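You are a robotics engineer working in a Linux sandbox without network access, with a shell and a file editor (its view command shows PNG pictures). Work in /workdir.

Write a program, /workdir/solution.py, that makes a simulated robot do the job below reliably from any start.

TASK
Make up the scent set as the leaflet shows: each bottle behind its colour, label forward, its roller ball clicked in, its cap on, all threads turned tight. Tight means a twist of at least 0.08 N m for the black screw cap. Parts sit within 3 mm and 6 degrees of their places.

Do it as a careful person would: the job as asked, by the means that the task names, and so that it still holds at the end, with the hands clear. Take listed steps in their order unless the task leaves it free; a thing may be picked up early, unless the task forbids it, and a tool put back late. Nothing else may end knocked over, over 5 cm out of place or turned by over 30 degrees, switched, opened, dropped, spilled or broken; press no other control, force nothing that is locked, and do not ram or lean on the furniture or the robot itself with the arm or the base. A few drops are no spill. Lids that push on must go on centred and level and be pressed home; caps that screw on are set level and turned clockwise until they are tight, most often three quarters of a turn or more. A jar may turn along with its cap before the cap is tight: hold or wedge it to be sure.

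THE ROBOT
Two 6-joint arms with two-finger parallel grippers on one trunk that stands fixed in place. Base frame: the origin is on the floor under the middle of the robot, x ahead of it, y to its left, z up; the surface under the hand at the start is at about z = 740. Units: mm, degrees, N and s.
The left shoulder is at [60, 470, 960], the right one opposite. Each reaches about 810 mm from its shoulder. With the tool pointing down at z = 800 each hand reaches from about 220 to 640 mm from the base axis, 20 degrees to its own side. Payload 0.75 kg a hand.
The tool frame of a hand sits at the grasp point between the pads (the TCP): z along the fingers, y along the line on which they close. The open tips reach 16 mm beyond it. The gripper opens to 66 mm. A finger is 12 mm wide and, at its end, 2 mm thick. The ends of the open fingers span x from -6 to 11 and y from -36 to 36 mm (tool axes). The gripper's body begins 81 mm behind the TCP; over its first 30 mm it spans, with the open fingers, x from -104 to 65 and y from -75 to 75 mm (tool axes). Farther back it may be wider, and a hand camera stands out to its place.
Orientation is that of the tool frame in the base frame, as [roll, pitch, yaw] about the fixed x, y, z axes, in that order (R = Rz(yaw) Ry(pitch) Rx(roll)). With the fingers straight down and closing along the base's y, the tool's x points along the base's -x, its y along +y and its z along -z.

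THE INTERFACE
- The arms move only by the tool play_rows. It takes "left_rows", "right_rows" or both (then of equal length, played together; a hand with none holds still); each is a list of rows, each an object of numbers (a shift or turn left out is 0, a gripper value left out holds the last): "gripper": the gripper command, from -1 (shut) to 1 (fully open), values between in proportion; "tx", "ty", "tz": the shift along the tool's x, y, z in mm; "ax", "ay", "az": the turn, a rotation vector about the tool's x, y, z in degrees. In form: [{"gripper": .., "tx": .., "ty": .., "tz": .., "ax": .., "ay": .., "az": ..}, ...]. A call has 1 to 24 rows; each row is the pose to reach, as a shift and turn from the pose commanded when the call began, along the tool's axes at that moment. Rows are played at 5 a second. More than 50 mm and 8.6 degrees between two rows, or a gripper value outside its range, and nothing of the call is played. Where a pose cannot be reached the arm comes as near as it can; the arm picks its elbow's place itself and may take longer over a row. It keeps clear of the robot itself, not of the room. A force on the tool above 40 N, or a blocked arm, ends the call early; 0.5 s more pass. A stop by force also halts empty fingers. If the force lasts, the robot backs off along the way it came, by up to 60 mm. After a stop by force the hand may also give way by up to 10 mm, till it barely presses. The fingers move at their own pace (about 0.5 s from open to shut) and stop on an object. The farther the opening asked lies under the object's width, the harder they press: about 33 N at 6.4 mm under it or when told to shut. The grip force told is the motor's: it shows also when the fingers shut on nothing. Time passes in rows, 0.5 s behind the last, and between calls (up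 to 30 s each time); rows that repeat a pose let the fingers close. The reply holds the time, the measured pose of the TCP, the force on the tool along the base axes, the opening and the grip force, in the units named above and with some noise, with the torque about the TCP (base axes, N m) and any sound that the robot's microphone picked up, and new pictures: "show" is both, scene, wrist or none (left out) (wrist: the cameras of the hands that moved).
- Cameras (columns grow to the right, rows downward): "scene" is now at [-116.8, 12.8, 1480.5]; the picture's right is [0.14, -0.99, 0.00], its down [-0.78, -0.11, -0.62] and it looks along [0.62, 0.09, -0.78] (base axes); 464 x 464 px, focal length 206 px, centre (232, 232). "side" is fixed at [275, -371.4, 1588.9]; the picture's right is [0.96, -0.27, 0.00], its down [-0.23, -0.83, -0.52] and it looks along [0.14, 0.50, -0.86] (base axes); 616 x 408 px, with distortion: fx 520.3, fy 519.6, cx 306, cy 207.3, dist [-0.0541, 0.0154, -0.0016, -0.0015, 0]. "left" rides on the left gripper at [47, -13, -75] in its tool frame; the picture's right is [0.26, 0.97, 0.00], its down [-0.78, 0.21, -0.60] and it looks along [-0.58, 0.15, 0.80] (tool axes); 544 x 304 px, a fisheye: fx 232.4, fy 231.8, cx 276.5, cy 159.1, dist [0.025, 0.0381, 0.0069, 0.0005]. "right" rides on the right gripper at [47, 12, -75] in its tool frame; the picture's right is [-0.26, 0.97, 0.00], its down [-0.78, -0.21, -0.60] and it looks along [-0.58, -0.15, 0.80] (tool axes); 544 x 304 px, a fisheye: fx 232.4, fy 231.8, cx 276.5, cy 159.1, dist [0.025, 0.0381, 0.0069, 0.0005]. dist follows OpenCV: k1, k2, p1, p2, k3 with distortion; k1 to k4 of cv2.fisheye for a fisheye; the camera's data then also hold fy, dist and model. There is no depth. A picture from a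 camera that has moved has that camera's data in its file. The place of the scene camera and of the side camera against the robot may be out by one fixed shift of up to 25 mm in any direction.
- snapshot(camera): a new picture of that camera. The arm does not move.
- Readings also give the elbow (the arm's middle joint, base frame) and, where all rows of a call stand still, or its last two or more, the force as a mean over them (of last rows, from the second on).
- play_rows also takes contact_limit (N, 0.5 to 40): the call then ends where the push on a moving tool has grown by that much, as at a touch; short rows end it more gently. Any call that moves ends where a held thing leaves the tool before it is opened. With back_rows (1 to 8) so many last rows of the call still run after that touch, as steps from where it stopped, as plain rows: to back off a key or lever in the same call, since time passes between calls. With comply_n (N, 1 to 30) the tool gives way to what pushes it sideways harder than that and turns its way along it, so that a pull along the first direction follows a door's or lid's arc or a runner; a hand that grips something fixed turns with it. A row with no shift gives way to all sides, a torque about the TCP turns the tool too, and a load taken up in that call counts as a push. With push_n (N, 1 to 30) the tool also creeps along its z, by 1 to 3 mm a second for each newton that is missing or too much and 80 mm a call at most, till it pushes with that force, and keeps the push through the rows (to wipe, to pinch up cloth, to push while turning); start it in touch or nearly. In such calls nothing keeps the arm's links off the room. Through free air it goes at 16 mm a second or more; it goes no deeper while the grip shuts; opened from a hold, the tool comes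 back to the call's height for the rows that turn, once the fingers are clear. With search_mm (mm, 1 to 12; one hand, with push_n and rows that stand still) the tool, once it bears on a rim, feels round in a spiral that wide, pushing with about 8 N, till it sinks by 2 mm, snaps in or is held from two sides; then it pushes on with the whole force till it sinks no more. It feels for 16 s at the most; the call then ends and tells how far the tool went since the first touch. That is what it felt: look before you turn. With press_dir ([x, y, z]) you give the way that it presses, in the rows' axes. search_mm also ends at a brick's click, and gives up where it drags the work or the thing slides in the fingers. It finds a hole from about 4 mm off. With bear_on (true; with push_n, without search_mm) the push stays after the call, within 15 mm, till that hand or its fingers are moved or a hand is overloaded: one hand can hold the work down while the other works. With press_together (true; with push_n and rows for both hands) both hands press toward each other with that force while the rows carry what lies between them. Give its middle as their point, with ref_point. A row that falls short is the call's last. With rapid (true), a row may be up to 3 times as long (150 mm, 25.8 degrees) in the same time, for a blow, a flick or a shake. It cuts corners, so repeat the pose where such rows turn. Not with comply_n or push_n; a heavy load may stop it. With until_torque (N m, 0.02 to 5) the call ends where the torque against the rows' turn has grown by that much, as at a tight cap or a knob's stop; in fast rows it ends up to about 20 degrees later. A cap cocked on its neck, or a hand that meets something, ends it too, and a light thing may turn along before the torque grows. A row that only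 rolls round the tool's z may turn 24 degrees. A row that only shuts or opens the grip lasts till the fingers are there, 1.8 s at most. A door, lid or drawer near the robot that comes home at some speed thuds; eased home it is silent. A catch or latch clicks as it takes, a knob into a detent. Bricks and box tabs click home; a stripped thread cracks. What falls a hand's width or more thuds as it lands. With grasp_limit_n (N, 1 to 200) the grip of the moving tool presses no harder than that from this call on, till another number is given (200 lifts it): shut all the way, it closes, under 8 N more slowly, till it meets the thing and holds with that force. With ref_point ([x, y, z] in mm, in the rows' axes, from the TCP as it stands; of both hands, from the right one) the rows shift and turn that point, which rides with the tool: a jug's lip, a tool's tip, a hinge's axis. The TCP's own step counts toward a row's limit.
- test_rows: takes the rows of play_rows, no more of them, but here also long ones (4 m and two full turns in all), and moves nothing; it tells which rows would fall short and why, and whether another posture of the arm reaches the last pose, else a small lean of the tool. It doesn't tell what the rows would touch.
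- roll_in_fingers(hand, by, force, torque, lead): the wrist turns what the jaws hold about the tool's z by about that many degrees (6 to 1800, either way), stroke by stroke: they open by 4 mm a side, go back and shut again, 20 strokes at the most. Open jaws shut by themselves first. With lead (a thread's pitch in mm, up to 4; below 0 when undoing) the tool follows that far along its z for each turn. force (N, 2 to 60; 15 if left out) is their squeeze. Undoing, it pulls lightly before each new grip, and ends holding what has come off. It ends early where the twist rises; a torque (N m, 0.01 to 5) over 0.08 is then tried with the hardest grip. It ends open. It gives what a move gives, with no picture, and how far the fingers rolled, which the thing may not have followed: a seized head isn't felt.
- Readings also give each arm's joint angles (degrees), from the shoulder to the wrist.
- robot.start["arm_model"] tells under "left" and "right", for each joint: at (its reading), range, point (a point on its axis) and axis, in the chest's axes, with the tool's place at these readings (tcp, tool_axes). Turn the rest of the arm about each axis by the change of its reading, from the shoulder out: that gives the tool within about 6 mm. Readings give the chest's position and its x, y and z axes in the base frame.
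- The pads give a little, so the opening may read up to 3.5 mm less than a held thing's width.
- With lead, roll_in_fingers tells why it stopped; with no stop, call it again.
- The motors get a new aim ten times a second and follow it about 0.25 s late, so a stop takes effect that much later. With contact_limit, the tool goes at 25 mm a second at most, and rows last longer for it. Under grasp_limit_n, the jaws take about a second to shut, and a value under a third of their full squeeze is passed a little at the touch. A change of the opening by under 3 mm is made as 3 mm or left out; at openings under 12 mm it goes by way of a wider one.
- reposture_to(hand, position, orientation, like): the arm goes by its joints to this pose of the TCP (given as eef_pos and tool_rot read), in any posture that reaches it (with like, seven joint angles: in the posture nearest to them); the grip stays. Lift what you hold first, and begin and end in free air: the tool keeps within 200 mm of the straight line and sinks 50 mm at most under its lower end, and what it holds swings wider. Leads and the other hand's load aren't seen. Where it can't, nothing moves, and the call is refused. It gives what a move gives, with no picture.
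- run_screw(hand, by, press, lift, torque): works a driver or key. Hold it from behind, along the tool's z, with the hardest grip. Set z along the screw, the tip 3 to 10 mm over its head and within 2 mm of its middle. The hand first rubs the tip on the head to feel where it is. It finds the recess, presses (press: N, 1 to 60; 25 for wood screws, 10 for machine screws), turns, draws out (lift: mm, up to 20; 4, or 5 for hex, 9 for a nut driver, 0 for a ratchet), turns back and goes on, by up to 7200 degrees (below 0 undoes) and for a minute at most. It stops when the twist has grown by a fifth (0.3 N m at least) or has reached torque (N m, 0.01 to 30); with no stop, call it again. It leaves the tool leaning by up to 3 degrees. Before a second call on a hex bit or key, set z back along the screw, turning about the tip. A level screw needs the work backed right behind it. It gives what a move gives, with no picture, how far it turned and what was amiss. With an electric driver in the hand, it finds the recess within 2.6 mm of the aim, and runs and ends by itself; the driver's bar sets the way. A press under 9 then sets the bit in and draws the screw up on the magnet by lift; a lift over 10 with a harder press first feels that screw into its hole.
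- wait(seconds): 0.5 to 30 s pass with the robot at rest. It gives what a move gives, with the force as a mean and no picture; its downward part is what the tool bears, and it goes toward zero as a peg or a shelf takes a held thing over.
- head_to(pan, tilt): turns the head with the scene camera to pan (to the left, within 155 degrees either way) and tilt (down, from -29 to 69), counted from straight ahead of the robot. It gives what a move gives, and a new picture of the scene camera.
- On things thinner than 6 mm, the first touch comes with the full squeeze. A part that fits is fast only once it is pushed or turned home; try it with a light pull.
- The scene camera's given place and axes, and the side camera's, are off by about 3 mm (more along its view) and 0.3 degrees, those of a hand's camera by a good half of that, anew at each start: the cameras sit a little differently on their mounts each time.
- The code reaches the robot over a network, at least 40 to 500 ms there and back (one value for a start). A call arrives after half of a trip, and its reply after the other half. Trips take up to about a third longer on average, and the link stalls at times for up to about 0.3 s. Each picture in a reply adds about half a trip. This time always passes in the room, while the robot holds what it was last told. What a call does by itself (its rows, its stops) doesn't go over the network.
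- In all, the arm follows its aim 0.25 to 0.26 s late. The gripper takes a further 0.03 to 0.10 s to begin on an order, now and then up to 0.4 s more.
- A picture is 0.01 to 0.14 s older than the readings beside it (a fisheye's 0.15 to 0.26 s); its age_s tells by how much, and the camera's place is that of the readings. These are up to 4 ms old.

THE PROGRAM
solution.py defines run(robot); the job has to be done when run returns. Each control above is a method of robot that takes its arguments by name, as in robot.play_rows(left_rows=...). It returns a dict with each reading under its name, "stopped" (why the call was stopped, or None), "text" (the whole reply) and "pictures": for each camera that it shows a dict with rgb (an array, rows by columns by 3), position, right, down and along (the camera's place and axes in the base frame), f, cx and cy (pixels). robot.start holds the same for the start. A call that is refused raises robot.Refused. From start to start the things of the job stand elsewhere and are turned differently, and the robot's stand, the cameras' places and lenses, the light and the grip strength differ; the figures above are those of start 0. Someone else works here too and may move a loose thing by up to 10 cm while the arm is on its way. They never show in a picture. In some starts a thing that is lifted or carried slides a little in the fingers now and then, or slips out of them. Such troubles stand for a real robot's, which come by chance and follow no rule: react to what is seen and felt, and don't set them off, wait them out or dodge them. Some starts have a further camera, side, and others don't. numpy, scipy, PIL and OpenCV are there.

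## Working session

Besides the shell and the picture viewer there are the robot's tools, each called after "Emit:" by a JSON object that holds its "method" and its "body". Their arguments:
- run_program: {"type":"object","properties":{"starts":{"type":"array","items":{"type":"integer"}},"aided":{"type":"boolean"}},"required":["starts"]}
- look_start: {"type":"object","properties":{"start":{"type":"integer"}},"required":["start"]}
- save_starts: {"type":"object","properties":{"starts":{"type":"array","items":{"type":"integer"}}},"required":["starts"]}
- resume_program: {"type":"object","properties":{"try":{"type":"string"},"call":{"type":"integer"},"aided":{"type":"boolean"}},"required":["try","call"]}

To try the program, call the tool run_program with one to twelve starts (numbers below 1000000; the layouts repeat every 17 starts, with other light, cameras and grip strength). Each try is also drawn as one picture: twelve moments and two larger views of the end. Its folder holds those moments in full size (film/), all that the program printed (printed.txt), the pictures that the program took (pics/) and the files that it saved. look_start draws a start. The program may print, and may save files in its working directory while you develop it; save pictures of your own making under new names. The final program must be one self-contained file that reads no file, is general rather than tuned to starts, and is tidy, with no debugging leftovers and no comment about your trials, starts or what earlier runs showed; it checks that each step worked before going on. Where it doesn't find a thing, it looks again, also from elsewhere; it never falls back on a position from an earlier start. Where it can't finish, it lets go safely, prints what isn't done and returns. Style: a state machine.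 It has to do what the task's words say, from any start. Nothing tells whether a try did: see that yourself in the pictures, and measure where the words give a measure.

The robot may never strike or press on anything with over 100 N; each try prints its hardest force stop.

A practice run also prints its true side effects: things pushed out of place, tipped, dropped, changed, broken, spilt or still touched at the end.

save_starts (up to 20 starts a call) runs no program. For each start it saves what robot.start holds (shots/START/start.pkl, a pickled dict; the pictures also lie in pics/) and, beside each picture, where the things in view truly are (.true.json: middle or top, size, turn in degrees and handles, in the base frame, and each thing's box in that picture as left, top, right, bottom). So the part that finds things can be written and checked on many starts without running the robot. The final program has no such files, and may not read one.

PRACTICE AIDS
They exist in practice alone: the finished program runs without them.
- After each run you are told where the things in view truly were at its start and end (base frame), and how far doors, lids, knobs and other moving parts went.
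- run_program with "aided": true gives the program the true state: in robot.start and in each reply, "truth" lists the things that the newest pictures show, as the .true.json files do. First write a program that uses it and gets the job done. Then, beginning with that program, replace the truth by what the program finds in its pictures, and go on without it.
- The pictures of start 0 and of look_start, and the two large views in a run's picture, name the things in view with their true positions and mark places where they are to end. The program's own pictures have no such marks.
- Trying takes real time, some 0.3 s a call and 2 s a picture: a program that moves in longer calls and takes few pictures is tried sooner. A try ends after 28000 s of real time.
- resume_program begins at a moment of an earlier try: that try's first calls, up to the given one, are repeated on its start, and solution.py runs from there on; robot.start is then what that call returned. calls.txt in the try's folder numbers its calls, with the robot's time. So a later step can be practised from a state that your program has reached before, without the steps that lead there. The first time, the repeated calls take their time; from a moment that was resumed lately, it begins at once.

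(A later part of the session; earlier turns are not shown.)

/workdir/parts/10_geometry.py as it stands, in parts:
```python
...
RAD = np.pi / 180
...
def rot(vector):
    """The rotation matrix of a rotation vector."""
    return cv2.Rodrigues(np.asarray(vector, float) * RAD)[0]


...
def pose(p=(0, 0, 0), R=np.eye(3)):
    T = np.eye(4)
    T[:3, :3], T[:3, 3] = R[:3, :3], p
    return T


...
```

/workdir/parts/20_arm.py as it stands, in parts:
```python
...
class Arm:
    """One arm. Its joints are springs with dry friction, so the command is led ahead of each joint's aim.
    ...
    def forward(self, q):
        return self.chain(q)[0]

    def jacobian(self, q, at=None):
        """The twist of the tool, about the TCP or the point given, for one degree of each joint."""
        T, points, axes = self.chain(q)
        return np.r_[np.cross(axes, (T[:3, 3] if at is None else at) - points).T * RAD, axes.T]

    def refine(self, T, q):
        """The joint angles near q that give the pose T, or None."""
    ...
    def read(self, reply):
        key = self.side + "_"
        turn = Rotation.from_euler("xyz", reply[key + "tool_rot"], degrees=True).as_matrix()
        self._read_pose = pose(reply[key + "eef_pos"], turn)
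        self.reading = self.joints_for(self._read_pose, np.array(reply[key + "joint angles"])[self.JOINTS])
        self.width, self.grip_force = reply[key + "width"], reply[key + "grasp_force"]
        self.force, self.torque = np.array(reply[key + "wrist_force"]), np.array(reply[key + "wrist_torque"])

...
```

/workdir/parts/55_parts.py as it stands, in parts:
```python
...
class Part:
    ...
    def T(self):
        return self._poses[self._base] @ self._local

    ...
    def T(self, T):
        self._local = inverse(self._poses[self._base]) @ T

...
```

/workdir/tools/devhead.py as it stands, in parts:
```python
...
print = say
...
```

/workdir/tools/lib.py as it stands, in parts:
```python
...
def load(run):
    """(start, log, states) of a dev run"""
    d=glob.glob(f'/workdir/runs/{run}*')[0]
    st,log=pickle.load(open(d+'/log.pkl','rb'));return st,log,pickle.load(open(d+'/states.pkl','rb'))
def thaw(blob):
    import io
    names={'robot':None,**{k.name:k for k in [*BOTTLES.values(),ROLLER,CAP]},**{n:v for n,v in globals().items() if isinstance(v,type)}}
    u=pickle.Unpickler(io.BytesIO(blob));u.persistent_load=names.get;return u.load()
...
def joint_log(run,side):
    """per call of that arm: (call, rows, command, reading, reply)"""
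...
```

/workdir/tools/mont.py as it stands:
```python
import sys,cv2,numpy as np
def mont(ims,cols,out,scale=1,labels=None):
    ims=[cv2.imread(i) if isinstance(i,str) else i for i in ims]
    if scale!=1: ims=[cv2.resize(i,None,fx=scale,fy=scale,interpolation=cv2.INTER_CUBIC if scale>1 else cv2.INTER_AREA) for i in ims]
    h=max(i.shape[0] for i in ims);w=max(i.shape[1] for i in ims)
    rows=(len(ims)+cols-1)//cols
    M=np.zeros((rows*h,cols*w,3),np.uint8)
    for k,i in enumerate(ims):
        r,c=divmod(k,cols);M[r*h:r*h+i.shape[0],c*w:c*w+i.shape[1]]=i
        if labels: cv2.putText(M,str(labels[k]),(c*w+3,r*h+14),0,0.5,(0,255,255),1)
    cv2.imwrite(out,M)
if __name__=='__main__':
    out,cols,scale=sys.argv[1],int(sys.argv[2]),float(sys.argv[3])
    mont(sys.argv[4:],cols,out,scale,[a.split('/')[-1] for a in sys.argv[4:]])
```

```bash
cd /workdir && cut -c1-190 runs/023*/out.txt | sed "s/'centre': //g; s/'foot_top_z': //g"
```

```text
[0] resumed in click_roller 594.0
[4] {[245.0, -111.0, 830.0], 'yaw': -89.0, 'tilt': 0, [813.0, 846.0]} {[245.0, -111.0, 787.0], 'yaw': 90.0, 'tilt': 0, [750.0, 825.0]}
[4] in tool [ 1.56  0.15 32.16] 0.79
[13] {[245.0, -111.0, 830.0], 'yaw': -89.0, 'tilt': 0, [813.0, 846.0]} {[245.0, -111.0, 787.0], 'yaw': 90.0, 'tilt': 0, [750.0, 825.0]}
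[13] in tool [-0.08  0.28 31.51] 0.76
[14] 23.4 26.2
[15] {[245.0, -110.0, 830.0], 'yaw': -89.0, 'tilt': 1, [813.0, 847.0]} {[245.0, -111.0, 788.0], 'yaw': 90.0, 'tilt': 1, [750.0, 825.0]}
[15] in tool [ 0.41  0.17 30.93] 0.89
[17] 0 [-1.51  1.99  1.75] [0.8 1.2 0. ] [ 0.16 -0.07  0.01] None [-0.2  -0.28  0.04  0.03  0.15 -0.  ] -80.65
[18] 1 [-1.63  1.77  1.75] [-0.9 -0.5  0. ] [ 0.28 -0.18  0.07] None [-0.21 -0.25 -0.    0.06  0.15  0.05] -75.7
[19] 2 [-1.47  1.99  1.76] [ 3.   4.5 -0.3] [ 0.04 -0.09  0.08] None [-0.17 -0.25  0.   -0.    0.22  0.2 ] -70.85
[20] 3 [-1.59  1.98  1.77] [-0.2 -0.2  1. ] [ 0.18 -0.1   0.08] None [-0.2  -0.24 -0.01  0.04  0.22  0.13] -65.78
[21] 4 [-1.43  1.77  1.66] [ 3.5  6.9 -0.4] [ 0.   -0.04  0.11] None [-0.15 -0.24 -0.04 -0.    0.24  0.49] -61.14
[22] 5 [-1.23  1.66  1.67] [1.5 2.6 0.1] [ 0.26 -0.15  0.14] None [-0.15 -0.24 -0.04  0.08  0.25  0.52] -56.17
[23] 6 [-1.16  1.53  1.66] [-0.2  1.4 -0.1] [ 0.26 -0.06  0.15] None [-0.16 -0.26 -0.01  0.15  0.19  0.55] -51.2
[24] 7 [-0.77  0.96  1.95] [2.3 2.7 0.4] [-0.09 -0.02  0.17] None [-0.12 -0.24  0.03  0.24  0.03  0.93] -46.59
[25] {[245.0, -109.0, 830.0], 'yaw': -177.0, 'tilt': 2, [813.0, 847.0]} {[245.0, -110.0, 789.0], 'yaw': 90.0, 'tilt': 2, [750.0, 827.0]}
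[26] 8 [-0.71  0.99  1.95] [0.4 1.  0. ] [ 0.1  -0.07  0.21] None [-0.04 -0.23  0.01  0.1   0.08  1.28] -43.93
[27] {[246.0, -109.0, 830.0], 'yaw': -180.0, 'tilt': 2, [813.0, 847.0]} {[245.0, -110.0, 789.0], 'yaw': 90.0, 'tilt': 2, [750.0, 827.0]}
[28] 9 [-0.73  0.97  1.95] [ 1.3 -0.1  0.8] [ 0.22 -0.09  0.19] None [-0.06 -0.24  0.03  0.14  0.04  0.93] -40.59
[29] {[246.0, -109.0, 830.0], 'yaw': 177.0, 'tilt': 2, [813.0, 847.0]} {[245.0, -110.0, 789.0], 'yaw': 90.0, 'tilt': 2, [750.0, 827.0]}
[30] 10 [-0.75  0.99  1.95] [1.4 1.4 0.7] [-0.02 -0.03  0.23] None [-0.06 -0.23  0.02  0.15  0.07  1.03] -37.68
[31] {[246.0, -109.0, 830.0], 'yaw': 174.0, 'tilt': 2, [813.0, 847.0]} {[245.0, -110.0, 789.0], 'yaw': 90.0, 'tilt': 2, [750.0, 827.0]}
[32] 11 [-0.67  0.95  1.94] [ 3.5  4.4 -0.2] [ 0.22 -0.09  0.33] None [-0.06 -0.28  0.09  0.17 -0.03  2.12] -35.77
[33] {[246.0, -109.0, 830.0], 'yaw': 173.0, 'tilt': 2, [813.0, 847.0]} {[245.0, -110.0, 789.0], 'yaw': 89.0, 'tilt': 2, [751.0, 827.0]}
[34] 12 [-0.44  0.77  1.86] [3.7 4.1 0.6] [ 0.25 -0.16  0.44] None [-0.07 -0.25  0.02  0.28  0.06  2.35] -33.0
[35] {[246.0, -109.0, 830.0], 'yaw': 173.0, 'tilt': 2, [813.0, 847.0]} {[245.0, -110.0, 789.0], 'yaw': 89.0, 'tilt': 2, [750.0, 827.0]}
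[36] 13 [-0.35  0.46  1.96] [2.7 4.4 0.4] [ 0.27 -0.25  0.49] None [-0.05 -0.22 -0.01  0.3   0.04  2.66] -30.32
[37] {[246.0, -109.0, 830.0], 'yaw': 173.0, 'tilt': 2, [813.0, 847.0]} {[245.0, -110.0, 789.0], 'yaw': 89.0, 'tilt': 2, [750.0, 827.0]}
[38] 14 [-0.39 -0.25  1.92] [ 0.8 -0.2 -0.3] [ 0.29 -0.25  0.48] None [-0.03 -0.25  0.03  0.37 -0.18  2.34] -26.99
[39] {[246.0, -109.0, 830.0], 'yaw': 173.0, 'tilt': 2, [813.0, 847.0]} {[245.0, -110.0, 788.0], 'yaw': 89.0, 'tilt': 2, [750.0, 827.0]}
[40] 15 [-0.43 -0.81  1.99] [ 0.8 -0.2 -0.9] [ 0.27 -0.3   0.41] None [ 0.   -0.26  0.05  0.36 -0.33  2.18] -23.83
[41] {[246.0, -109.0, 830.0], 'yaw': 173.0, 'tilt': 2, [813.0, 847.0]} {[245.0, -110.0, 788.0], 'yaw': 90.0, 'tilt': 2, [750.0, 827.0]}
[42] 16 [-0.44 -0.99  1.9 ] [ 3.6  3.8 -0.3] [-0.26  0.02  0.25] None [ 0.01 -0.23 -0.02  0.38 -0.27  0.99] -19.64
[43] {[247.0, -108.0, 830.0], 'yaw': 174.0, 'tilt': 3, [812.0, 847.0]} {[246.0, -110.0, 788.0], 'yaw': 90.0, 'tilt': 3, [750.0, 827.0]}
[44] 17 [-0.42 -0.95  1.99] [2.8 5.  1.3] [-0.16 -0.03  0.32] None [ 0.14 -0.21 -0.03  0.12 -0.26  1.85] -17.51
[45] {[247.0, -107.0, 830.0], 'yaw': 174.0, 'tilt': 4, [812.0, 847.0]} {[246.0, -110.0, 788.0], 'yaw': 91.0, 'tilt': 4, [750.0, 827.0]}
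[46] 18 [-0.81 -1.31  1.98] [1.  0.1 1.1] [ 0.33 -0.02  0.22] None [ 0.02 -0.21 -0.04  0.31 -0.37  1.85] -14.5
[47] {[247.0, -107.0, 830.0], 'yaw': 174.0, 'tilt': 4, [812.0, 847.0]} {[246.0, -110.0, 788.0], 'yaw': 90.0, 'tilt': 4, [750.0, 827.0]}
[48] 19 [-0.96 -1.2   1.97] [ 0.7 -0.2  2.7] [ 0.15 -0.24  0.47] None [ 0.04 -0.22 -0.02  0.23 -0.39  2.11] -11.76
[49] {[247.0, -107.0, 830.0], 'yaw': 174.0, 'tilt': 4, [812.0, 847.0]} {[246.0, -110.0, 788.0], 'yaw': 91.0, 'tilt': 4, [750.0, 827.0]}
[50] 20 [-1.17 -1.58  1.97] [4.6 7.7 3.9] [-0.33  0.19  0.36] None [ 0.04 -0.15 -0.14  0.22 -0.34  2.04] -8.69
[51] {[247.0, -106.0, 830.0], 'yaw': 175.0, 'tilt': 5, [812.0, 848.0]} {[246.0, -109.0, 788.0], 'yaw': 91.0, 'tilt': 5, [750.0, 827.0]}
[52] 21 [-2.05 -1.29  2.05] [-0.9 -2.7  1.7] [ 0.26 -0.24  0.16] None [-0.06 -0.17 -0.09  0.17 -0.45  0.58] -4.23
[53] {[248.0, -106.0, 830.0], 'yaw': 175.0, 'tilt': 5, [812.0, 848.0]} {[246.0, -109.0, 789.0], 'yaw': 92.0, 'tilt': 5, [750.0, 828.0]}
[54] 22 [-2.39 -1.18  2.05] [2.8 5.2 2.7] [-0.12  0.06  0.11] None [-0.09 -0.18 -0.08  0.14 -0.49  0.48] -1.13
[55] {[248.0, -105.0, 830.0], 'yaw': 176.0, 'tilt': 6, [812.0, 848.0]} {[246.0, -109.0, 789.0], 'yaw': 92.0, 'tilt': 6, [750.0, 828.0]}
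[56] 23 [-2.62 -1.19  2.24] [-0.8  0.6  3.6] [ 0.12 -0.03  0.11] None [-0.12 -0.17 -0.05  0.15 -0.58  0.66] 1.69
[57] {[248.0, -105.0, 830.0], 'yaw': 176.0, 'tilt': 6, [812.0, 848.0]} {[246.0, -109.0, 789.0], 'yaw': 92.0, 'tilt': 6, [750.0, 828.0]}
[58] 24 [-2.63 -1.16  2.34] [-0.1 -0.2  5.9] [-0.01  0.03  0.26] None [-0.1  -0.15 -0.06  0.11 -0.56  1.51] 3.84
[59] {[249.0, -105.0, 830.0], 'yaw': 175.0, 'tilt': 6, [812.0, 848.0]} {[247.0, -109.0, 789.0], 'yaw': 92.0, 'tilt': 6, [750.0, 828.0]}
[60] 25 [-2.86 -1.22  2.65] [ 0.4 -0.1  4.9] [0.03 0.01 0.25] None [-0.08 -0.07 -0.13  0.03 -0.55  1.08] 7.26
[61] {[249.0, -105.0, 830.0], 'yaw': 175.0, 'tilt': 7, [812.0, 849.0]} {[247.0, -109.0, 789.0], 'yaw': 92.0, 'tilt': 7, [749.0, 828.0]}
[62] 26 [-2.96 -1.1   2.75] [-0.8 -0.5  5.2] [ 0.28 -0.02  0.15] None [-0.13 -0.06 -0.11  0.1  -0.57  0.92] 10.43
[63] {[250.0, -104.0, 830.0], 'yaw': 175.0, 'tilt': 7, [812.0, 849.0]} {[247.0, -109.0, 789.0], 'yaw': 92.0, 'tilt': 7, [749.0, 829.0]}
[64] 27 [-3.75 -0.74  2.84] [1.3 3.5 5.1] [ 0.04 -0.01  0.  ] None [-0.16 -0.04 -0.14 -0.1  -0.56 -0.39] 14.74
[65] {[250.0, -104.0, 830.0], 'yaw': 176.0, 'tilt': 8, [812.0, 849.0]} {[247.0, -109.0, 789.0], 'yaw': 92.0, 'tilt': 8, [749.0, 829.0]}
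[66] 28 [-4.04 -0.49  2.96] [0.4 1.8 4.4] [ 0.12 -0.06  0.03] None [-0.22  0.01 -0.18 -0.07 -0.49 -0.15] 17.5
[67] {[251.0, -104.0, 830.0], 'yaw': 176.0, 'tilt': 8, [812.0, 849.0]} {[247.0, -108.0, 789.0], 'yaw': 92.0, 'tilt': 8, [749.0, 829.0]}
[68] 29 [-4.18 -0.17  2.95] [0.1 1.4 5.6] [ 0.2  -0.12  0.09] None [-0.22 -0.03 -0.11 -0.14 -0.53  0.49] 19.86
[69] {[251.0, -104.0, 831.0], 'yaw': 175.0, 'tilt': 8, [812.0, 849.0]} {[247.0, -108.0, 789.0], 'yaw': 92.0, 'tilt': 8, [749.0, 829.0]}
[70] 30 [-4.75  0.07  3.04] [-0.9 -0.5  4.8] [ 0.33 -0.19  0.06] None [-0.23 -0.02 -0.12 -0.3  -0.55  0.47] 22.87
[71] {[251.0, -104.0, 831.0], 'yaw': 175.0, 'tilt': 8, [812.0, 849.0]} {[247.0, -108.0, 789.0], 'yaw': 92.0, 'tilt': 8, [749.0, 829.0]}
[72] 31 [-5.81 -0.2   3.21] [-2.5 -1.   3.8] [ 0.12 -0.01  0.05] None [-0.35 -0.   -0.11 -0.28 -0.76  0.47] 25.88
[73] {[251.0, -104.0, 831.0], 'yaw': 175.0, 'tilt': 8, [812.0, 849.0]} {[247.0, -108.0, 789.0], 'yaw': 92.0, 'tilt': 8, [750.0, 829.0]}
[74] STOPPED play_rows stopped in row 2 (right hand): the held thing left the tool; the commanded pose is now the measured one
[74] 32 [-4.67  0.41  2.79] [-1.5 -0.6  2. ] [-0.3   0.05  0.08] None [0. 0. 0. 0. 0. 0.] 29.31
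[75] {[259.0, -101.0, 830.0], 'yaw': 178.0, 'tilt': 6, [812.0, 848.0]} {[256.0, -104.0, 789.0], 'yaw': 95.0, 'tilt': 6, [750.0, 828.0]}
[76] 33 [-5.13  0.62  2.77] [ 0.1 -1.8 -0.1] [-0.01 -0.13  0.09] None [-0.01 -0.02  0.03 -0.13 -0.06  0.27] 32.04
[77] {[259.0, -101.0, 830.0], 'yaw': 178.0, 'tilt': 5, [812.0, 848.0]} {[256.0, -104.0, 789.0], 'yaw': 95.0, 'tilt': 5, [750.0, 828.0]}
[78] 34 [-5.01  0.77  2.69] [-1.3 -0.9 -1.2] [ 0.14 -0.13  0.06] None [-0.03 -0.01  0.   -0.08  0.04  0.14] 35.17
[79] {[259.0, -101.0, 830.0], 'yaw': 178.0, 'tilt': 5, [812.0, 848.0]} {[256.0, -104.0, 789.0], 'yaw': 95.0, 'tilt': 5, [750.0, 828.0]}
[80] 35 [-5.7  -0.37  2.72] [-1.5 -1.4  0.5] [-0.3   0.09  0.06] None [ 0.01 -0.02 -0.   -0.18 -0.29  0.25] 38.06
[81] {[259.0, -103.0, 830.0], 'yaw': 178.0, 'tilt': 4, [812.0, 848.0]} {[256.0, -105.0, 789.0], 'yaw': 95.0, 'tilt': 4, [750.0, 828.0]}
[82] 36 [-5.34 -0.2   2.64] [-1.3 -3.1  2. ] [-0.21  0.23 -0.04] None [-0.01  0.   -0.04 -0.06 -0.16  0.27] 41.04
[83] {[259.0, -103.0, 830.0], 'yaw': 178.0, 'tilt': 5, [812.0, 848.0]} {[256.0, -105.0, 789.0], 'yaw': 95.0, 'tilt': 5, [750.0, 828.0]}
[84] 37 [-5.21  0.6   2.77] [1.7 2.  2.1] [-0.21  0.18 -0.04] None [-0.05 -0.   -0.   -0.05 -0.04  0.02] 44.29
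[85] {[259.0, -103.0, 830.0], 'yaw': 178.0, 'tilt': 5, [812.0, 848.0]} {[256.0, -105.0, 789.0], 'yaw': 95.0, 'tilt': 5, [750.0, 828.0]}
[86] 38 [-5.69  0.94  2.76] [ 0.  -1.2 -1. ] [ 0.05 -0.13  0.09] None [-0.02 -0.02  0.03 -0.29 -0.06  0.39] 46.92
[87] {[259.0, -103.0, 830.0], 'yaw': 178.0, 'tilt': 5, [812.0, 848.0]} {[256.0, -105.0, 789.0], 'yaw': 95.0, 'tilt': 5, [750.0, 828.0]}
[88] 39 [-5.75  1.22  2.79] [-0.7  1.1  0.3] [ 0.1  -0.15  0.08] None [-0.08  0.03 -0.05 -0.22  0.08  0.49] 49.82
[89] {[259.0, -103.0, 830.0], 'yaw': 178.0, 'tilt': 5, [812.0, 848.0]} {[256.0, -105.0, 789.0], 'yaw': 95.0, 'tilt': 5, [750.0, 828.0]}
[90] 40 [-6.36  0.94  2.65] [-2.5 -3.4 -1.2] [ 0.33 -0.08 -0.02] None [-0.2  -0.02 -0.   -0.07 -0.1   0.  ] 53.31
[91] {[259.0, -104.0, 830.0], 'yaw': 178.0, 'tilt': 5, [812.0, 848.0]} {[256.0, -105.0, 789.0], 'yaw': 95.0, 'tilt': 5, [750.0, 827.0]}
[92] 41 [-6.8   1.19  2.65] [ 0.2  1.7 -0.3] [-0.05 -0.06  0.09] None [-0.21  0.   -0.03 -0.2  -0.06  0.66] 55.65
[93] {[259.0, -104.0, 830.0], 'yaw': 178.0, 'tilt': 5, [812.0, 848.0]} {[256.0, -105.0, 789.0], 'yaw': 95.0, 'tilt': 4, [750.0, 827.0]}
[94] 42 [-6.88  1.56  2.67] [2.8 5.9 0.1] [-0.24  0.19  0.04] None [-0.25  0.01 -0.04 -0.2   0.02  0.12] 59.18
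[95] {[260.0, -104.0, 830.0], 'yaw': 178.0, 'tilt': 5, [812.0, 848.0]} {[257.0, -105.0, 789.0], 'yaw': 94.0, 'tilt': 5, [750.0, 827.0]}
[96] 43 [-7.07  2.36  2.69] [2.5 5.9 2.1] [-0.25  0.25  0.01] None [-0.31  0.01 -0.02 -0.21  0.14 -0.04] 62.35
[97] {[260.0, -104.0, 830.0], 'yaw': 178.0, 'tilt': 5, [812.0, 848.0]} {[257.0, -105.0, 789.0], 'yaw': 94.0, 'tilt': 5, [750.0, 827.0]}
[98] 44 [-7.48  1.76  2.76] [-3.2 -1.7 -1.4] [ 0.15 -0.17  0.08] None [-0.37 -0.   -0.   -0.12 -0.08  0.15] 65.16
[99] {[260.0, -104.0, 830.0], 'yaw': 178.0, 'tilt': 4, [812.0, 848.0]} {[257.0, -105.0, 789.0], 'yaw': 94.0, 'tilt': 4, [750.0, 827.0]}
[100] 45 [-7.46  2.34  2.67] [0.1 4.  1.8] [-0.13 -0.06  0.04] None [-0.4  -0.03  0.02 -0.14  0.02 -0.08] 68.38
[101] {[260.0, -104.0, 830.0], 'yaw': 178.0, 'tilt': 5, [812.0, 848.0]} {[257.0, -105.0, 789.0], 'yaw': 94.0, 'tilt': 5, [750.0, 827.0]}
[102] 46 [-8.04  1.8   2.64] [-2.8 -2.1  0.8] [-0.19 -0.02  0.09] None [-0.34  0.   -0.04 -0.33 -0.08  0.59] 70.72
[103] {[260.0, -105.0, 830.0], 'yaw': 178.0, 'tilt': 4, [812.0, 847.0]} {[257.0, -106.0, 788.0], 'yaw': 94.0, 'tilt': 4, [750.0, 827.0]}
[104] 47 [-7.78  2.17  2.66] [0.1 2.1 0.5] [-0.25  0.2   0.  ] None [-0.39  0.   -0.04 -0.23  0.02  0.48] 73.83
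[105] {[260.0, -105.0, 830.0], 'yaw': 178.0, 'tilt': 5, [812.0, 847.0]} {[257.0, -106.0, 788.0], 'yaw': 94.0, 'tilt': 4, [750.0, 827.0]}
[106] 48 [-7.76  2.62  2.67] [-0.5  1.4  2.1] [-0.24  0.15  0.04] None [-0.41 -0.02  0.01 -0.23  0.05  0.34] 76.97
[107] {[260.0, -105.0, 830.0], 'yaw': 178.0, 'tilt': 5, [812.0, 847.0]} {[257.0, -106.0, 788.0], 'yaw': 94.0, 'tilt': 4, [750.0, 827.0]}
[108] 49 [-8.17  2.05  2.74] [-3.2 -4.  -0.2] [ 0.27 -0.05 -0.05] None [-0.44 -0.   -0.01 -0.19 -0.11  0.08] 80.23
[109] {[260.0, -106.0, 830.0], 'yaw': 178.0, 'tilt': 4, [812.0, 847.0]} {[257.0, -106.0, 788.0], 'yaw': 94.0, 'tilt': 4, [750.0, 827.0]}
[110] 50 [-8.17  2.62  2.65] [-0.9  1.9  1.8] [-0.11 -0.07  0.07] None [-0.44 -0.03  0.02 -0.29 -0.02  0.43] 82.88
[111] {[260.0, -106.0, 830.0], 'yaw': 178.0, 'tilt': 4, [812.0, 847.0]} {[257.0, -106.0, 788.0], 'yaw': 94.0, 'tilt': 4, [750.0, 827.0]}
[112] 51 [-8.14  2.99  2.67] [0.2 4.6 0.9] [-0.18  0.06  0.07] None [-0.46 -0.01  0.   -0.28  0.09  0.58] 85.73
[113] {[260.0, -106.0, 830.0], 'yaw': 178.0, 'tilt': 5, [812.0, 847.0]} {[257.0, -106.0, 788.0], 'yaw': 94.0, 'tilt': 4, [750.0, 827.0]}
[114] 52 [-8.57  2.5   2.63] [-3.  -4.9  0. ] [ 0.38 -0.09 -0.04] None [-0.48 -0.05  0.04 -0.28 -0.12  0.35] 88.96
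[115] {[260.0, -107.0, 830.0], 'yaw': 178.0, 'tilt': 4, [812.0, 847.0]} {[257.0, -106.0, 788.0], 'yaw': 94.0, 'tilt': 4, [750.0, 827.0]}
[116] 53 [-8.33  3.11  2.66] [1.2 4.3 2.7] [-0.26  0.07  0.07] None [-0.49 -0.03  0.03 -0.3   0.05  0.34] 91.97
[117] {[260.0, -107.0, 830.0], 'yaw': 178.0, 'tilt': 5, [812.0, 848.0]} {[257.0, -107.0, 788.0], 'yaw': 94.0, 'tilt': 5, [750.0, 827.0]}
[118] 54 [-8.93  2.75  2.54] [-4.3 -3.7 -0.3] [ 0.36 -0.09 -0.05] None [-0.57 -0.04  0.01 -0.22 -0.07  0.09] 95.21
[119] {[260.0, -108.0, 830.0], 'yaw': 178.0, 'tilt': 5, [812.0, 848.0]} {[257.0, -107.0, 789.0], 'yaw': 94.0, 'tilt': 5, [750.0, 827.0]}
[120] 55 [-8.89  3.43  2.36] [-0.2  4.   1.2] [-0.25  0.08  0.09] None [-0.62 -0.07  0.02 -0.22  0.08  0.13] 98.17
[121] {[260.0, -108.0, 830.0], 'yaw': 178.0, 'tilt': 5, [812.0, 848.0]} {[257.0, -107.0, 789.0], 'yaw': 94.0, 'tilt': 5, [750.0, 827.0]}
[122] 56 [-9.08  3.46  2.47] [-2.   0.6  1.4] [ 0.19 -0.03 -0.06] None [-0.64 -0.03 -0.02 -0.23  0.11  0.1 ] 101.2
[123] {[260.0, -108.0, 830.0], 'yaw': 178.0, 'tilt': 5, [812.0, 848.0]} {[257.0, -107.0, 789.0], 'yaw': 94.0, 'tilt': 5, [750.0, 828.0]}
[124] 57 [-9.17  3.58  2.47] [0.  5.1 2.8] [-0.23  0.    0.04] None [-0.65 -0.03 -0.01 -0.24  0.11  0.08] 104.23
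[125] {[260.0, -109.0, 830.0], 'yaw': 179.0, 'tilt': 5, [812.0, 848.0]} {[257.0, -107.0, 789.0], 'yaw': 94.0, 'tilt': 5, [750.0, 828.0]}
[126] 58 [-9.15  3.58  2.46] [-2.  -0.3  1.6] [ 0.25 -0.01 -0.03] None [-0.65 -0.04 -0.   -0.26  0.1   0.08] 107.23
[127] {[260.0, -109.0, 830.0], 'yaw': 179.0, 'tilt': 5, [812.0, 848.0]} {[257.0, -107.0, 789.0], 'yaw': 94.0, 'tilt': 5, [750.0, 828.0]}
[128] 59 [-9.11  3.26  2.45] [-2.3 -1.3  1.8] [-0.07 -0.11  0.05] None [-0.66 -0.03 -0.02 -0.18  0.06 -0.1 ] 110.4
[129] {[260.0, -110.0, 830.0], 'yaw': 179.0, 'tilt': 6, [812.0, 848.0]} {[257.0, -107.0, 789.0], 'yaw': 94.0, 'tilt': 5, [750.0, 828.0]}
[130] 60 [-8.88  3.96  2.39] [-0.5  4.1  2.1] [-0.22  0.16  0.03] None [-0.65 -0.03 -0.03 -0.23  0.25 -0.07] 113.38
[131] {[260.0, -110.0, 830.0], 'yaw': 178.0, 'tilt': 6, [812.0, 848.0]} {[257.0, -107.0, 789.0], 'yaw': 94.0, 'tilt': 6, [750.0, 828.0]}
[132] 61 [-8.97  3.16  2.45] [-1.8  1.1  1.5] [-0.06 -0.01  0.03] None [-0.64 -0.03 -0.03 -0.19  0.05 -0.  ] 116.31
[133] {[260.0, -111.0, 830.0], 'yaw': 179.0, 'tilt': 6, [812.0, 849.0]} {[257.0, -108.0, 789.0], 'yaw': 94.0, 'tilt': 6, [750.0, 828.0]}
[134] 62 [-8.75  3.98  2.38] [0.  4.1 1.9] [-0.29  0.15  0.03] None [-0.61 -0.04 -0.02 -0.3   0.25  0.29] 119.02
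[135] {[260.0, -110.0, 830.0], 'yaw': 179.0, 'tilt': 6, [812.0, 849.0]} {[257.0, -108.0, 789.0], 'yaw': 94.0, 'tilt': 6, [750.0, 828.0]}
[136] 63 [-8.95  3.84  2.47] [-3.4 -1.3  0.4] [ 0.21 -0.24  0.11] None [-0.63 -0.05  0.01 -0.31  0.15  0.56] 121.75
[137] {[260.0, -111.0, 830.0], 'yaw': 179.0, 'tilt': 6, [812.0, 849.0]} {[257.0, -108.0, 789.0], 'yaw': 94.0, 'tilt': 6, [750.0, 828.0]}
[138] 64 [-8.83  3.74  2.47] [-0.1  3.7  0.4] [-0.26  0.04  0.12] None [-0.61 -0.04  0.   -0.31  0.15  0.47] 124.84
[139] {[260.0, -111.0, 830.0], 'yaw': 179.0, 'tilt': 6, [812.0, 849.0]} {[257.0, -108.0, 789.0], 'yaw': 94.0, 'tilt': 6, [750.0, 828.0]}
[140] 65 [-8.57  3.77  2.58] [-1.6  0.3  0.9] [ 0.05  0.03 -0.03] None [-0.6  -0.01 -0.02 -0.26  0.2   0.24] 128.07
[141] {[260.0, -111.0, 830.0], 'yaw': 179.0, 'tilt': 6, [812.0, 849.0]} {[257.0, -108.0, 789.0], 'yaw': 94.0, 'tilt': 6, [750.0, 828.0]}
[142] 66 [-8.2   3.54  2.58] [-1.1  0.5  0.9] [ 0.16  0.07 -0.08] None [-0.62 -0.02 -0.01 -0.1   0.18  0.12] 131.19
[143] {[260.0, -110.0, 830.0], 'yaw': 179.0, 'tilt': 6, [812.0, 849.0]} {[257.0, -108.0, 789.0], 'yaw': 94.0, 'tilt': 6, [750.0, 828.0]}
[144] 67 [-7.7   2.66  2.75] [-0.4  2.2  2.6] [-0.27  0.    0.08] None [-0.47 -0.    0.   -0.17  0.01  0.29] 134.02
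[145] {[260.0, -110.0, 830.0], 'yaw': 179.0, 'tilt': 6, [812.0, 849.0]} {[257.0, -107.0, 789.0], 'yaw': 94.0, 'tilt': 6, [750.0, 828.0]}
[146] 68 [-7.12  2.88  2.67] [0.5 2.2 2.1] [-0.22  0.01  0.04] None [-0.46 -0.03  0.04 -0.08  0.08 -0.15] 137.46
[147] {[260.0, -110.0, 830.0], 'yaw': 179.0, 'tilt': 6, [812.0, 849.0]} {[257.0, -107.0, 789.0], 'yaw': 94.0, 'tilt': 6, [750.0, 828.0]}
[148] 69 [-7.12  2.37  2.66] [0.2 3.6 1.6] [-0.25  0.05  0.07] None [-0.4   0.02 -0.05 -0.14  0.09  0.24] 140.07
[149] {[260.0, -110.0, 830.0], 'yaw': 179.0, 'tilt': 6, [812.0, 849.0]} {[257.0, -107.0, 789.0], 'yaw': 94.0, 'tilt': 6, [750.0, 828.0]}
[150] 70 [-6.83  2.94  2.68] [1.  3.3 1.6] [-0.16 -0.09  0.09] None [-0.3  -0.   -0.01 -0.37  0.2   0.57] 142.74
[151] {[260.0, -110.0, 830.0], 'yaw': 178.0, 'tilt': 6, [812.0, 849.0]} {[257.0, -107.0, 789.0], 'yaw': 94.0, 'tilt': 6, [750.0, 828.0]}
[152] 71 [-6.22  2.81  2.69] [0.8 3.7 1.2] [-0.01  0.08  0.01] None [-0.35 -0.03  0.04 -0.09  0.17  0.26] 146.05
[153] {[260.0, -110.0, 830.0], 'yaw': 179.0, 'tilt': 6, [812.0, 849.0]} {[257.0, -107.0, 789.0], 'yaw': 94.0, 'tilt': 6, [750.0, 828.0]}
[154] 72 [-6.44  2.23  2.76] [-0.4  1.1  1.2] [-0.2   0.02  0.06] None [-0.32 -0.01  0.02 -0.14  0.04  0.31] 149.0
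[155] {[260.0, -110.0, 830.0], 'yaw': 179.0, 'tilt': 6, [812.0, 849.0]} {[257.0, -107.0, 789.0], 'yaw': 94.0, 'tilt': 6, [750.0, 828.0]}
[156] 73 [-6.02  3.02  2.68] [0.9 4.  0.2] [-0.09 -0.07  0.07] None [-0.26 -0.05  0.08 -0.28  0.18  0.46] 151.85
[157] {[260.0, -110.0, 830.0], 'yaw': 178.0, 'tilt': 6, [812.0, 848.0]} {[257.0, -107.0, 789.0], 'yaw': 94.0, 'tilt': 6, [750.0, 828.0]}
[158] 74 [-5.84  2.49  2.69] [-1.3 -1.5 -0.6] [ 0.27 -0.08 -0.08] None [-0.28  0.01 -0.02 -0.11  0.22 -0.15] 155.46
[159] {[260.0, -110.0, 830.0], 'yaw': 179.0, 'tilt': 6, [812.0, 849.0]} {[257.0, -108.0, 789.0], 'yaw': 94.0, 'tilt': 6, [750.0, 828.0]}
[160] 75 [-6.08  2.19  2.65] [1.  3.1 2.2] [-0.27  0.07  0.05] None [-0.28 -0.06  0.07 -0.13  0.01  0.45] 157.86
[161] {[260.0, -110.0, 830.0], 'yaw': 179.0, 'tilt': 6, [812.0, 849.0]} {[257.0, -107.0, 789.0], 'yaw': 94.0, 'tilt': 6, [750.0, 828.0]}
[162] 76 [-5.67  2.35  2.69] [2.4 4.5 0.8] [-0.28  0.04  0.08] None [-0.33 -0.   -0.01  0.03  0.2  -0.15] 161.46
[163] {[260.0, -110.0, 830.0], 'yaw': 179.0, 'tilt': 6, [812.0, 849.0]} {[257.0, -107.0, 789.0], 'yaw': 94.0, 'tilt': 6, [750.0, 828.0]}
[164] 77 [-6.02  2.19  2.66] [1.2 3.4 1.4] [-0.22  0.07  0.02] None [-0.3  -0.03  0.02 -0.1   0.08  0.14] 164.17
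[165] {[260.0, -110.0, 830.0], 'yaw': 179.0, 'tilt': 6, [812.0, 848.0]} {[257.0, -107.0, 789.0], 'yaw': 94.0, 'tilt': 5, [750.0, 828.0]}
[166] 78 [-6.02  2.39  2.66] [1.5 3.8 1.5] [-0.25  0.06  0.12] None [-0.28 -0.05  0.06 -0.17  0.08  0.4 ] 166.91
[167] {[260.0, -110.0, 830.0], 'yaw': 179.0, 'tilt': 6, [812.0, 849.0]} {[257.0, -107.0, 789.0], 'yaw': 94.0, 'tilt': 6, [750.0, 828.0]}
[168] {[260.0, -110.0, 830.0], 'yaw': 179.0, 'tilt': 6, [812.0, 849.0]} {[257.0, -107.0, 789.0], 'yaw': 94.0, 'tilt': 6, [750.0, 828.0]}
```

```bash
cd /workdir && python3 - <<'E'
import sys; sys.path.insert(0,'tools')
from lib import *
st,log,S=load('018')
st0,log0,S0=load('017')
job=thaw([s for s in S0 if s[0]==233][-1][2]); arm=job.arms[1]
C=arm.forward(arm.command)
print(arm.sag,arm.friction)
for i,(k,kw,d) in enumerate(log[:20]):
    if 'right_rows' not in kw: continue
    r=kw['right_rows'][-1];C=C@pose([r.get(x,0) for x in('tx','ty','tz')],rot([r.get(x,0) for x in('ax','ay','az')]));arm.read(d)
    cq=arm.refine(C,arm.reading)
    J=arm.jacobian(arm.reading)
    tau=-J.T@np.r_[arm.force/RAD/1000,arm.torque]
    if i>=10: print(i+1,'lag',cq-arm.reading,'tau',tau,'tau/K',tau/arm.STIFFNESS,arm.force)
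E
```

```text
[-0.05 -0.57  0.03 -0.56 -0.24  0.26] [0.11 0.83 0.09 0.11 0.13 0.11]
11 lag [-0.21 -0.31  0.24  0.11 -0.56 -0.06] tau [-0.32 -0.72 -1.18  0.03 -0.67  0.05] tau/K [-0.42 -0.3  -0.46  0.15 -1.04  0.28] [-1.6 -1.6 -0.6]
12 lag [-0.22 -1.19  0.44  0.1  -0.52 -0.2 ] tau [-0.18 -1.14  2.31 -0.11  1.9  -0.03] tau/K [-0.24 -0.48  0.91 -0.61  2.94 -0.18] [ 4.4  9.2 -5. ]
13 lag [-0.1  -0.18  0.44 -0.02 -0.48  0.24] tau [-0.11  0.5   0.27  0.07 -0.25  0.04] tau/K [-0.14  0.21  0.1   0.42 -0.39  0.24] [0.  0.3 1.9]
14 lag [ 0.03  0.4   0.53  0.19 -0.13 -0.15] tau [ 0.16  1.68  1.1  -0.08  0.02 -0.07] tau/K [ 0.22  0.71  0.43 -0.47  0.03 -0.41] [0.4 0.3 4.1]
16 lag [-0.01  0.94  0.6   0.16  0.05 -0.12] tau [ 0.29  3.08  0.11  0.26 -0.89  0.02] tau/K [ 0.38  1.31  0.04  1.51 -1.38  0.12] [-2.2 -5.7  8.4]
17 lag [ 0.03  1.58  0.98  0.16 -0.11 -0.06] tau [ 0.01  6.61  3.36  0.09 -0.67  0.05] tau/K [ 0.01  2.8   1.32  0.5  -1.04  0.31] [-0.4 -1.1 17.3]
18 lag [ 0.06  2.14  1.45  0.22 -0.19 -0.15] tau [ 0.04  9.66  4.98 -0.   -0.6  -0.01] tau/K [ 0.05  4.1   1.95 -0.   -0.94 -0.06] [-0.9 -1.8 24.3]
19 lag [ 0.07  3.04  1.73  0.22 -0.25 -0.03] tau [-0.24 12.83  5.97 -0.11 -1.08 -0.03] tau/K [-0.32  5.44  2.34 -0.64 -1.68 -0.18] [-3.  -4.1 32.5]
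20 lag [ 0.02  3.72  2.17  0.14 -0.47 -0.04] tau [-0.01  1.14  1.14 -0.12  0.52 -0.05] tau/K [-0.01  0.48  0.45 -0.7   0.81 -0.29] [0.4 1.1 1.7]
```

```bash
cd /workdir && python3 - <<'E'
import sys; sys.path.insert(0,'tools')
from lib import *
for run in ('015_start0','016_start0','016_start1','017_start1'):
  for side in ('left','right'):
    st,log,S=load(run); arm=Arm(types.SimpleNamespace(start=st),side)
    L=joint_log(run,side); A=[];B=[];Q=[]
    for i,n,cq,rq,d in L:
        if cq is None: continue
        J=arm.jacobian(rq); A.append(cq-rq); B.append(-J.T@np.r_[np.array(d[side+'_wrist_force'])/RAD/1000,d[side+'_wrist_torque']]);Q.append(rq)
    A,B,Q=map(np.array,(A,B,Q))
    if len(A)<15: continue
    m=np.abs(np.diff(Q,axis=0)).max(1)<4
    dA,dB=np.diff(A,axis=0)[m],np.diff(B,axis=0)[m]
    print(run,side,len(dA),'K',(dA*dB).sum(0)/(dA*dA).sum(0)/RAD,'r',np.array([np.corrcoef(dA[:,j],dB[:,j])[0,1] for j in range(6)]))
E
```

```text
015_start0 right 92 K [ 33.11  75.54 161.12 -11.03  44.86   1.48] r [ 0.26  0.45  0.26 -0.13  0.17  0.11]
016_start0 left 98 K [ 77.63  64.42 300.52   4.81  -3.83   0.95] r [ 0.51  0.44  0.6   0.09 -0.01  0.06]
016_start0 right 5 K [105.06 115.11 433.98  28.93 -16.86  29.52] r [ 0.79  0.6   0.74  0.37 -0.13  0.68]
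016_start1 left 53 K [ 24.34  79.45 189.48  18.49  42.15   1.3 ] r [0.11 0.42 0.41 0.27 0.14 0.12]
016_start1 right 6 K [ 33.8   80.73 214.2   24.44  35.5   -5.62] r [ 0.26  0.57  0.52  0.28  0.1  -0.58]
017_start1 left 82 K [ 77.   105.17 205.72  38.05  12.41   6.57] r [0.86 0.61 0.48 0.56 0.04 0.64]
017_start1 right 6 K [-79.28 139.4  187.43 -49.25 174.33   8.07] r [-0.63  0.89  0.29 -0.25  0.61  0.62]
```

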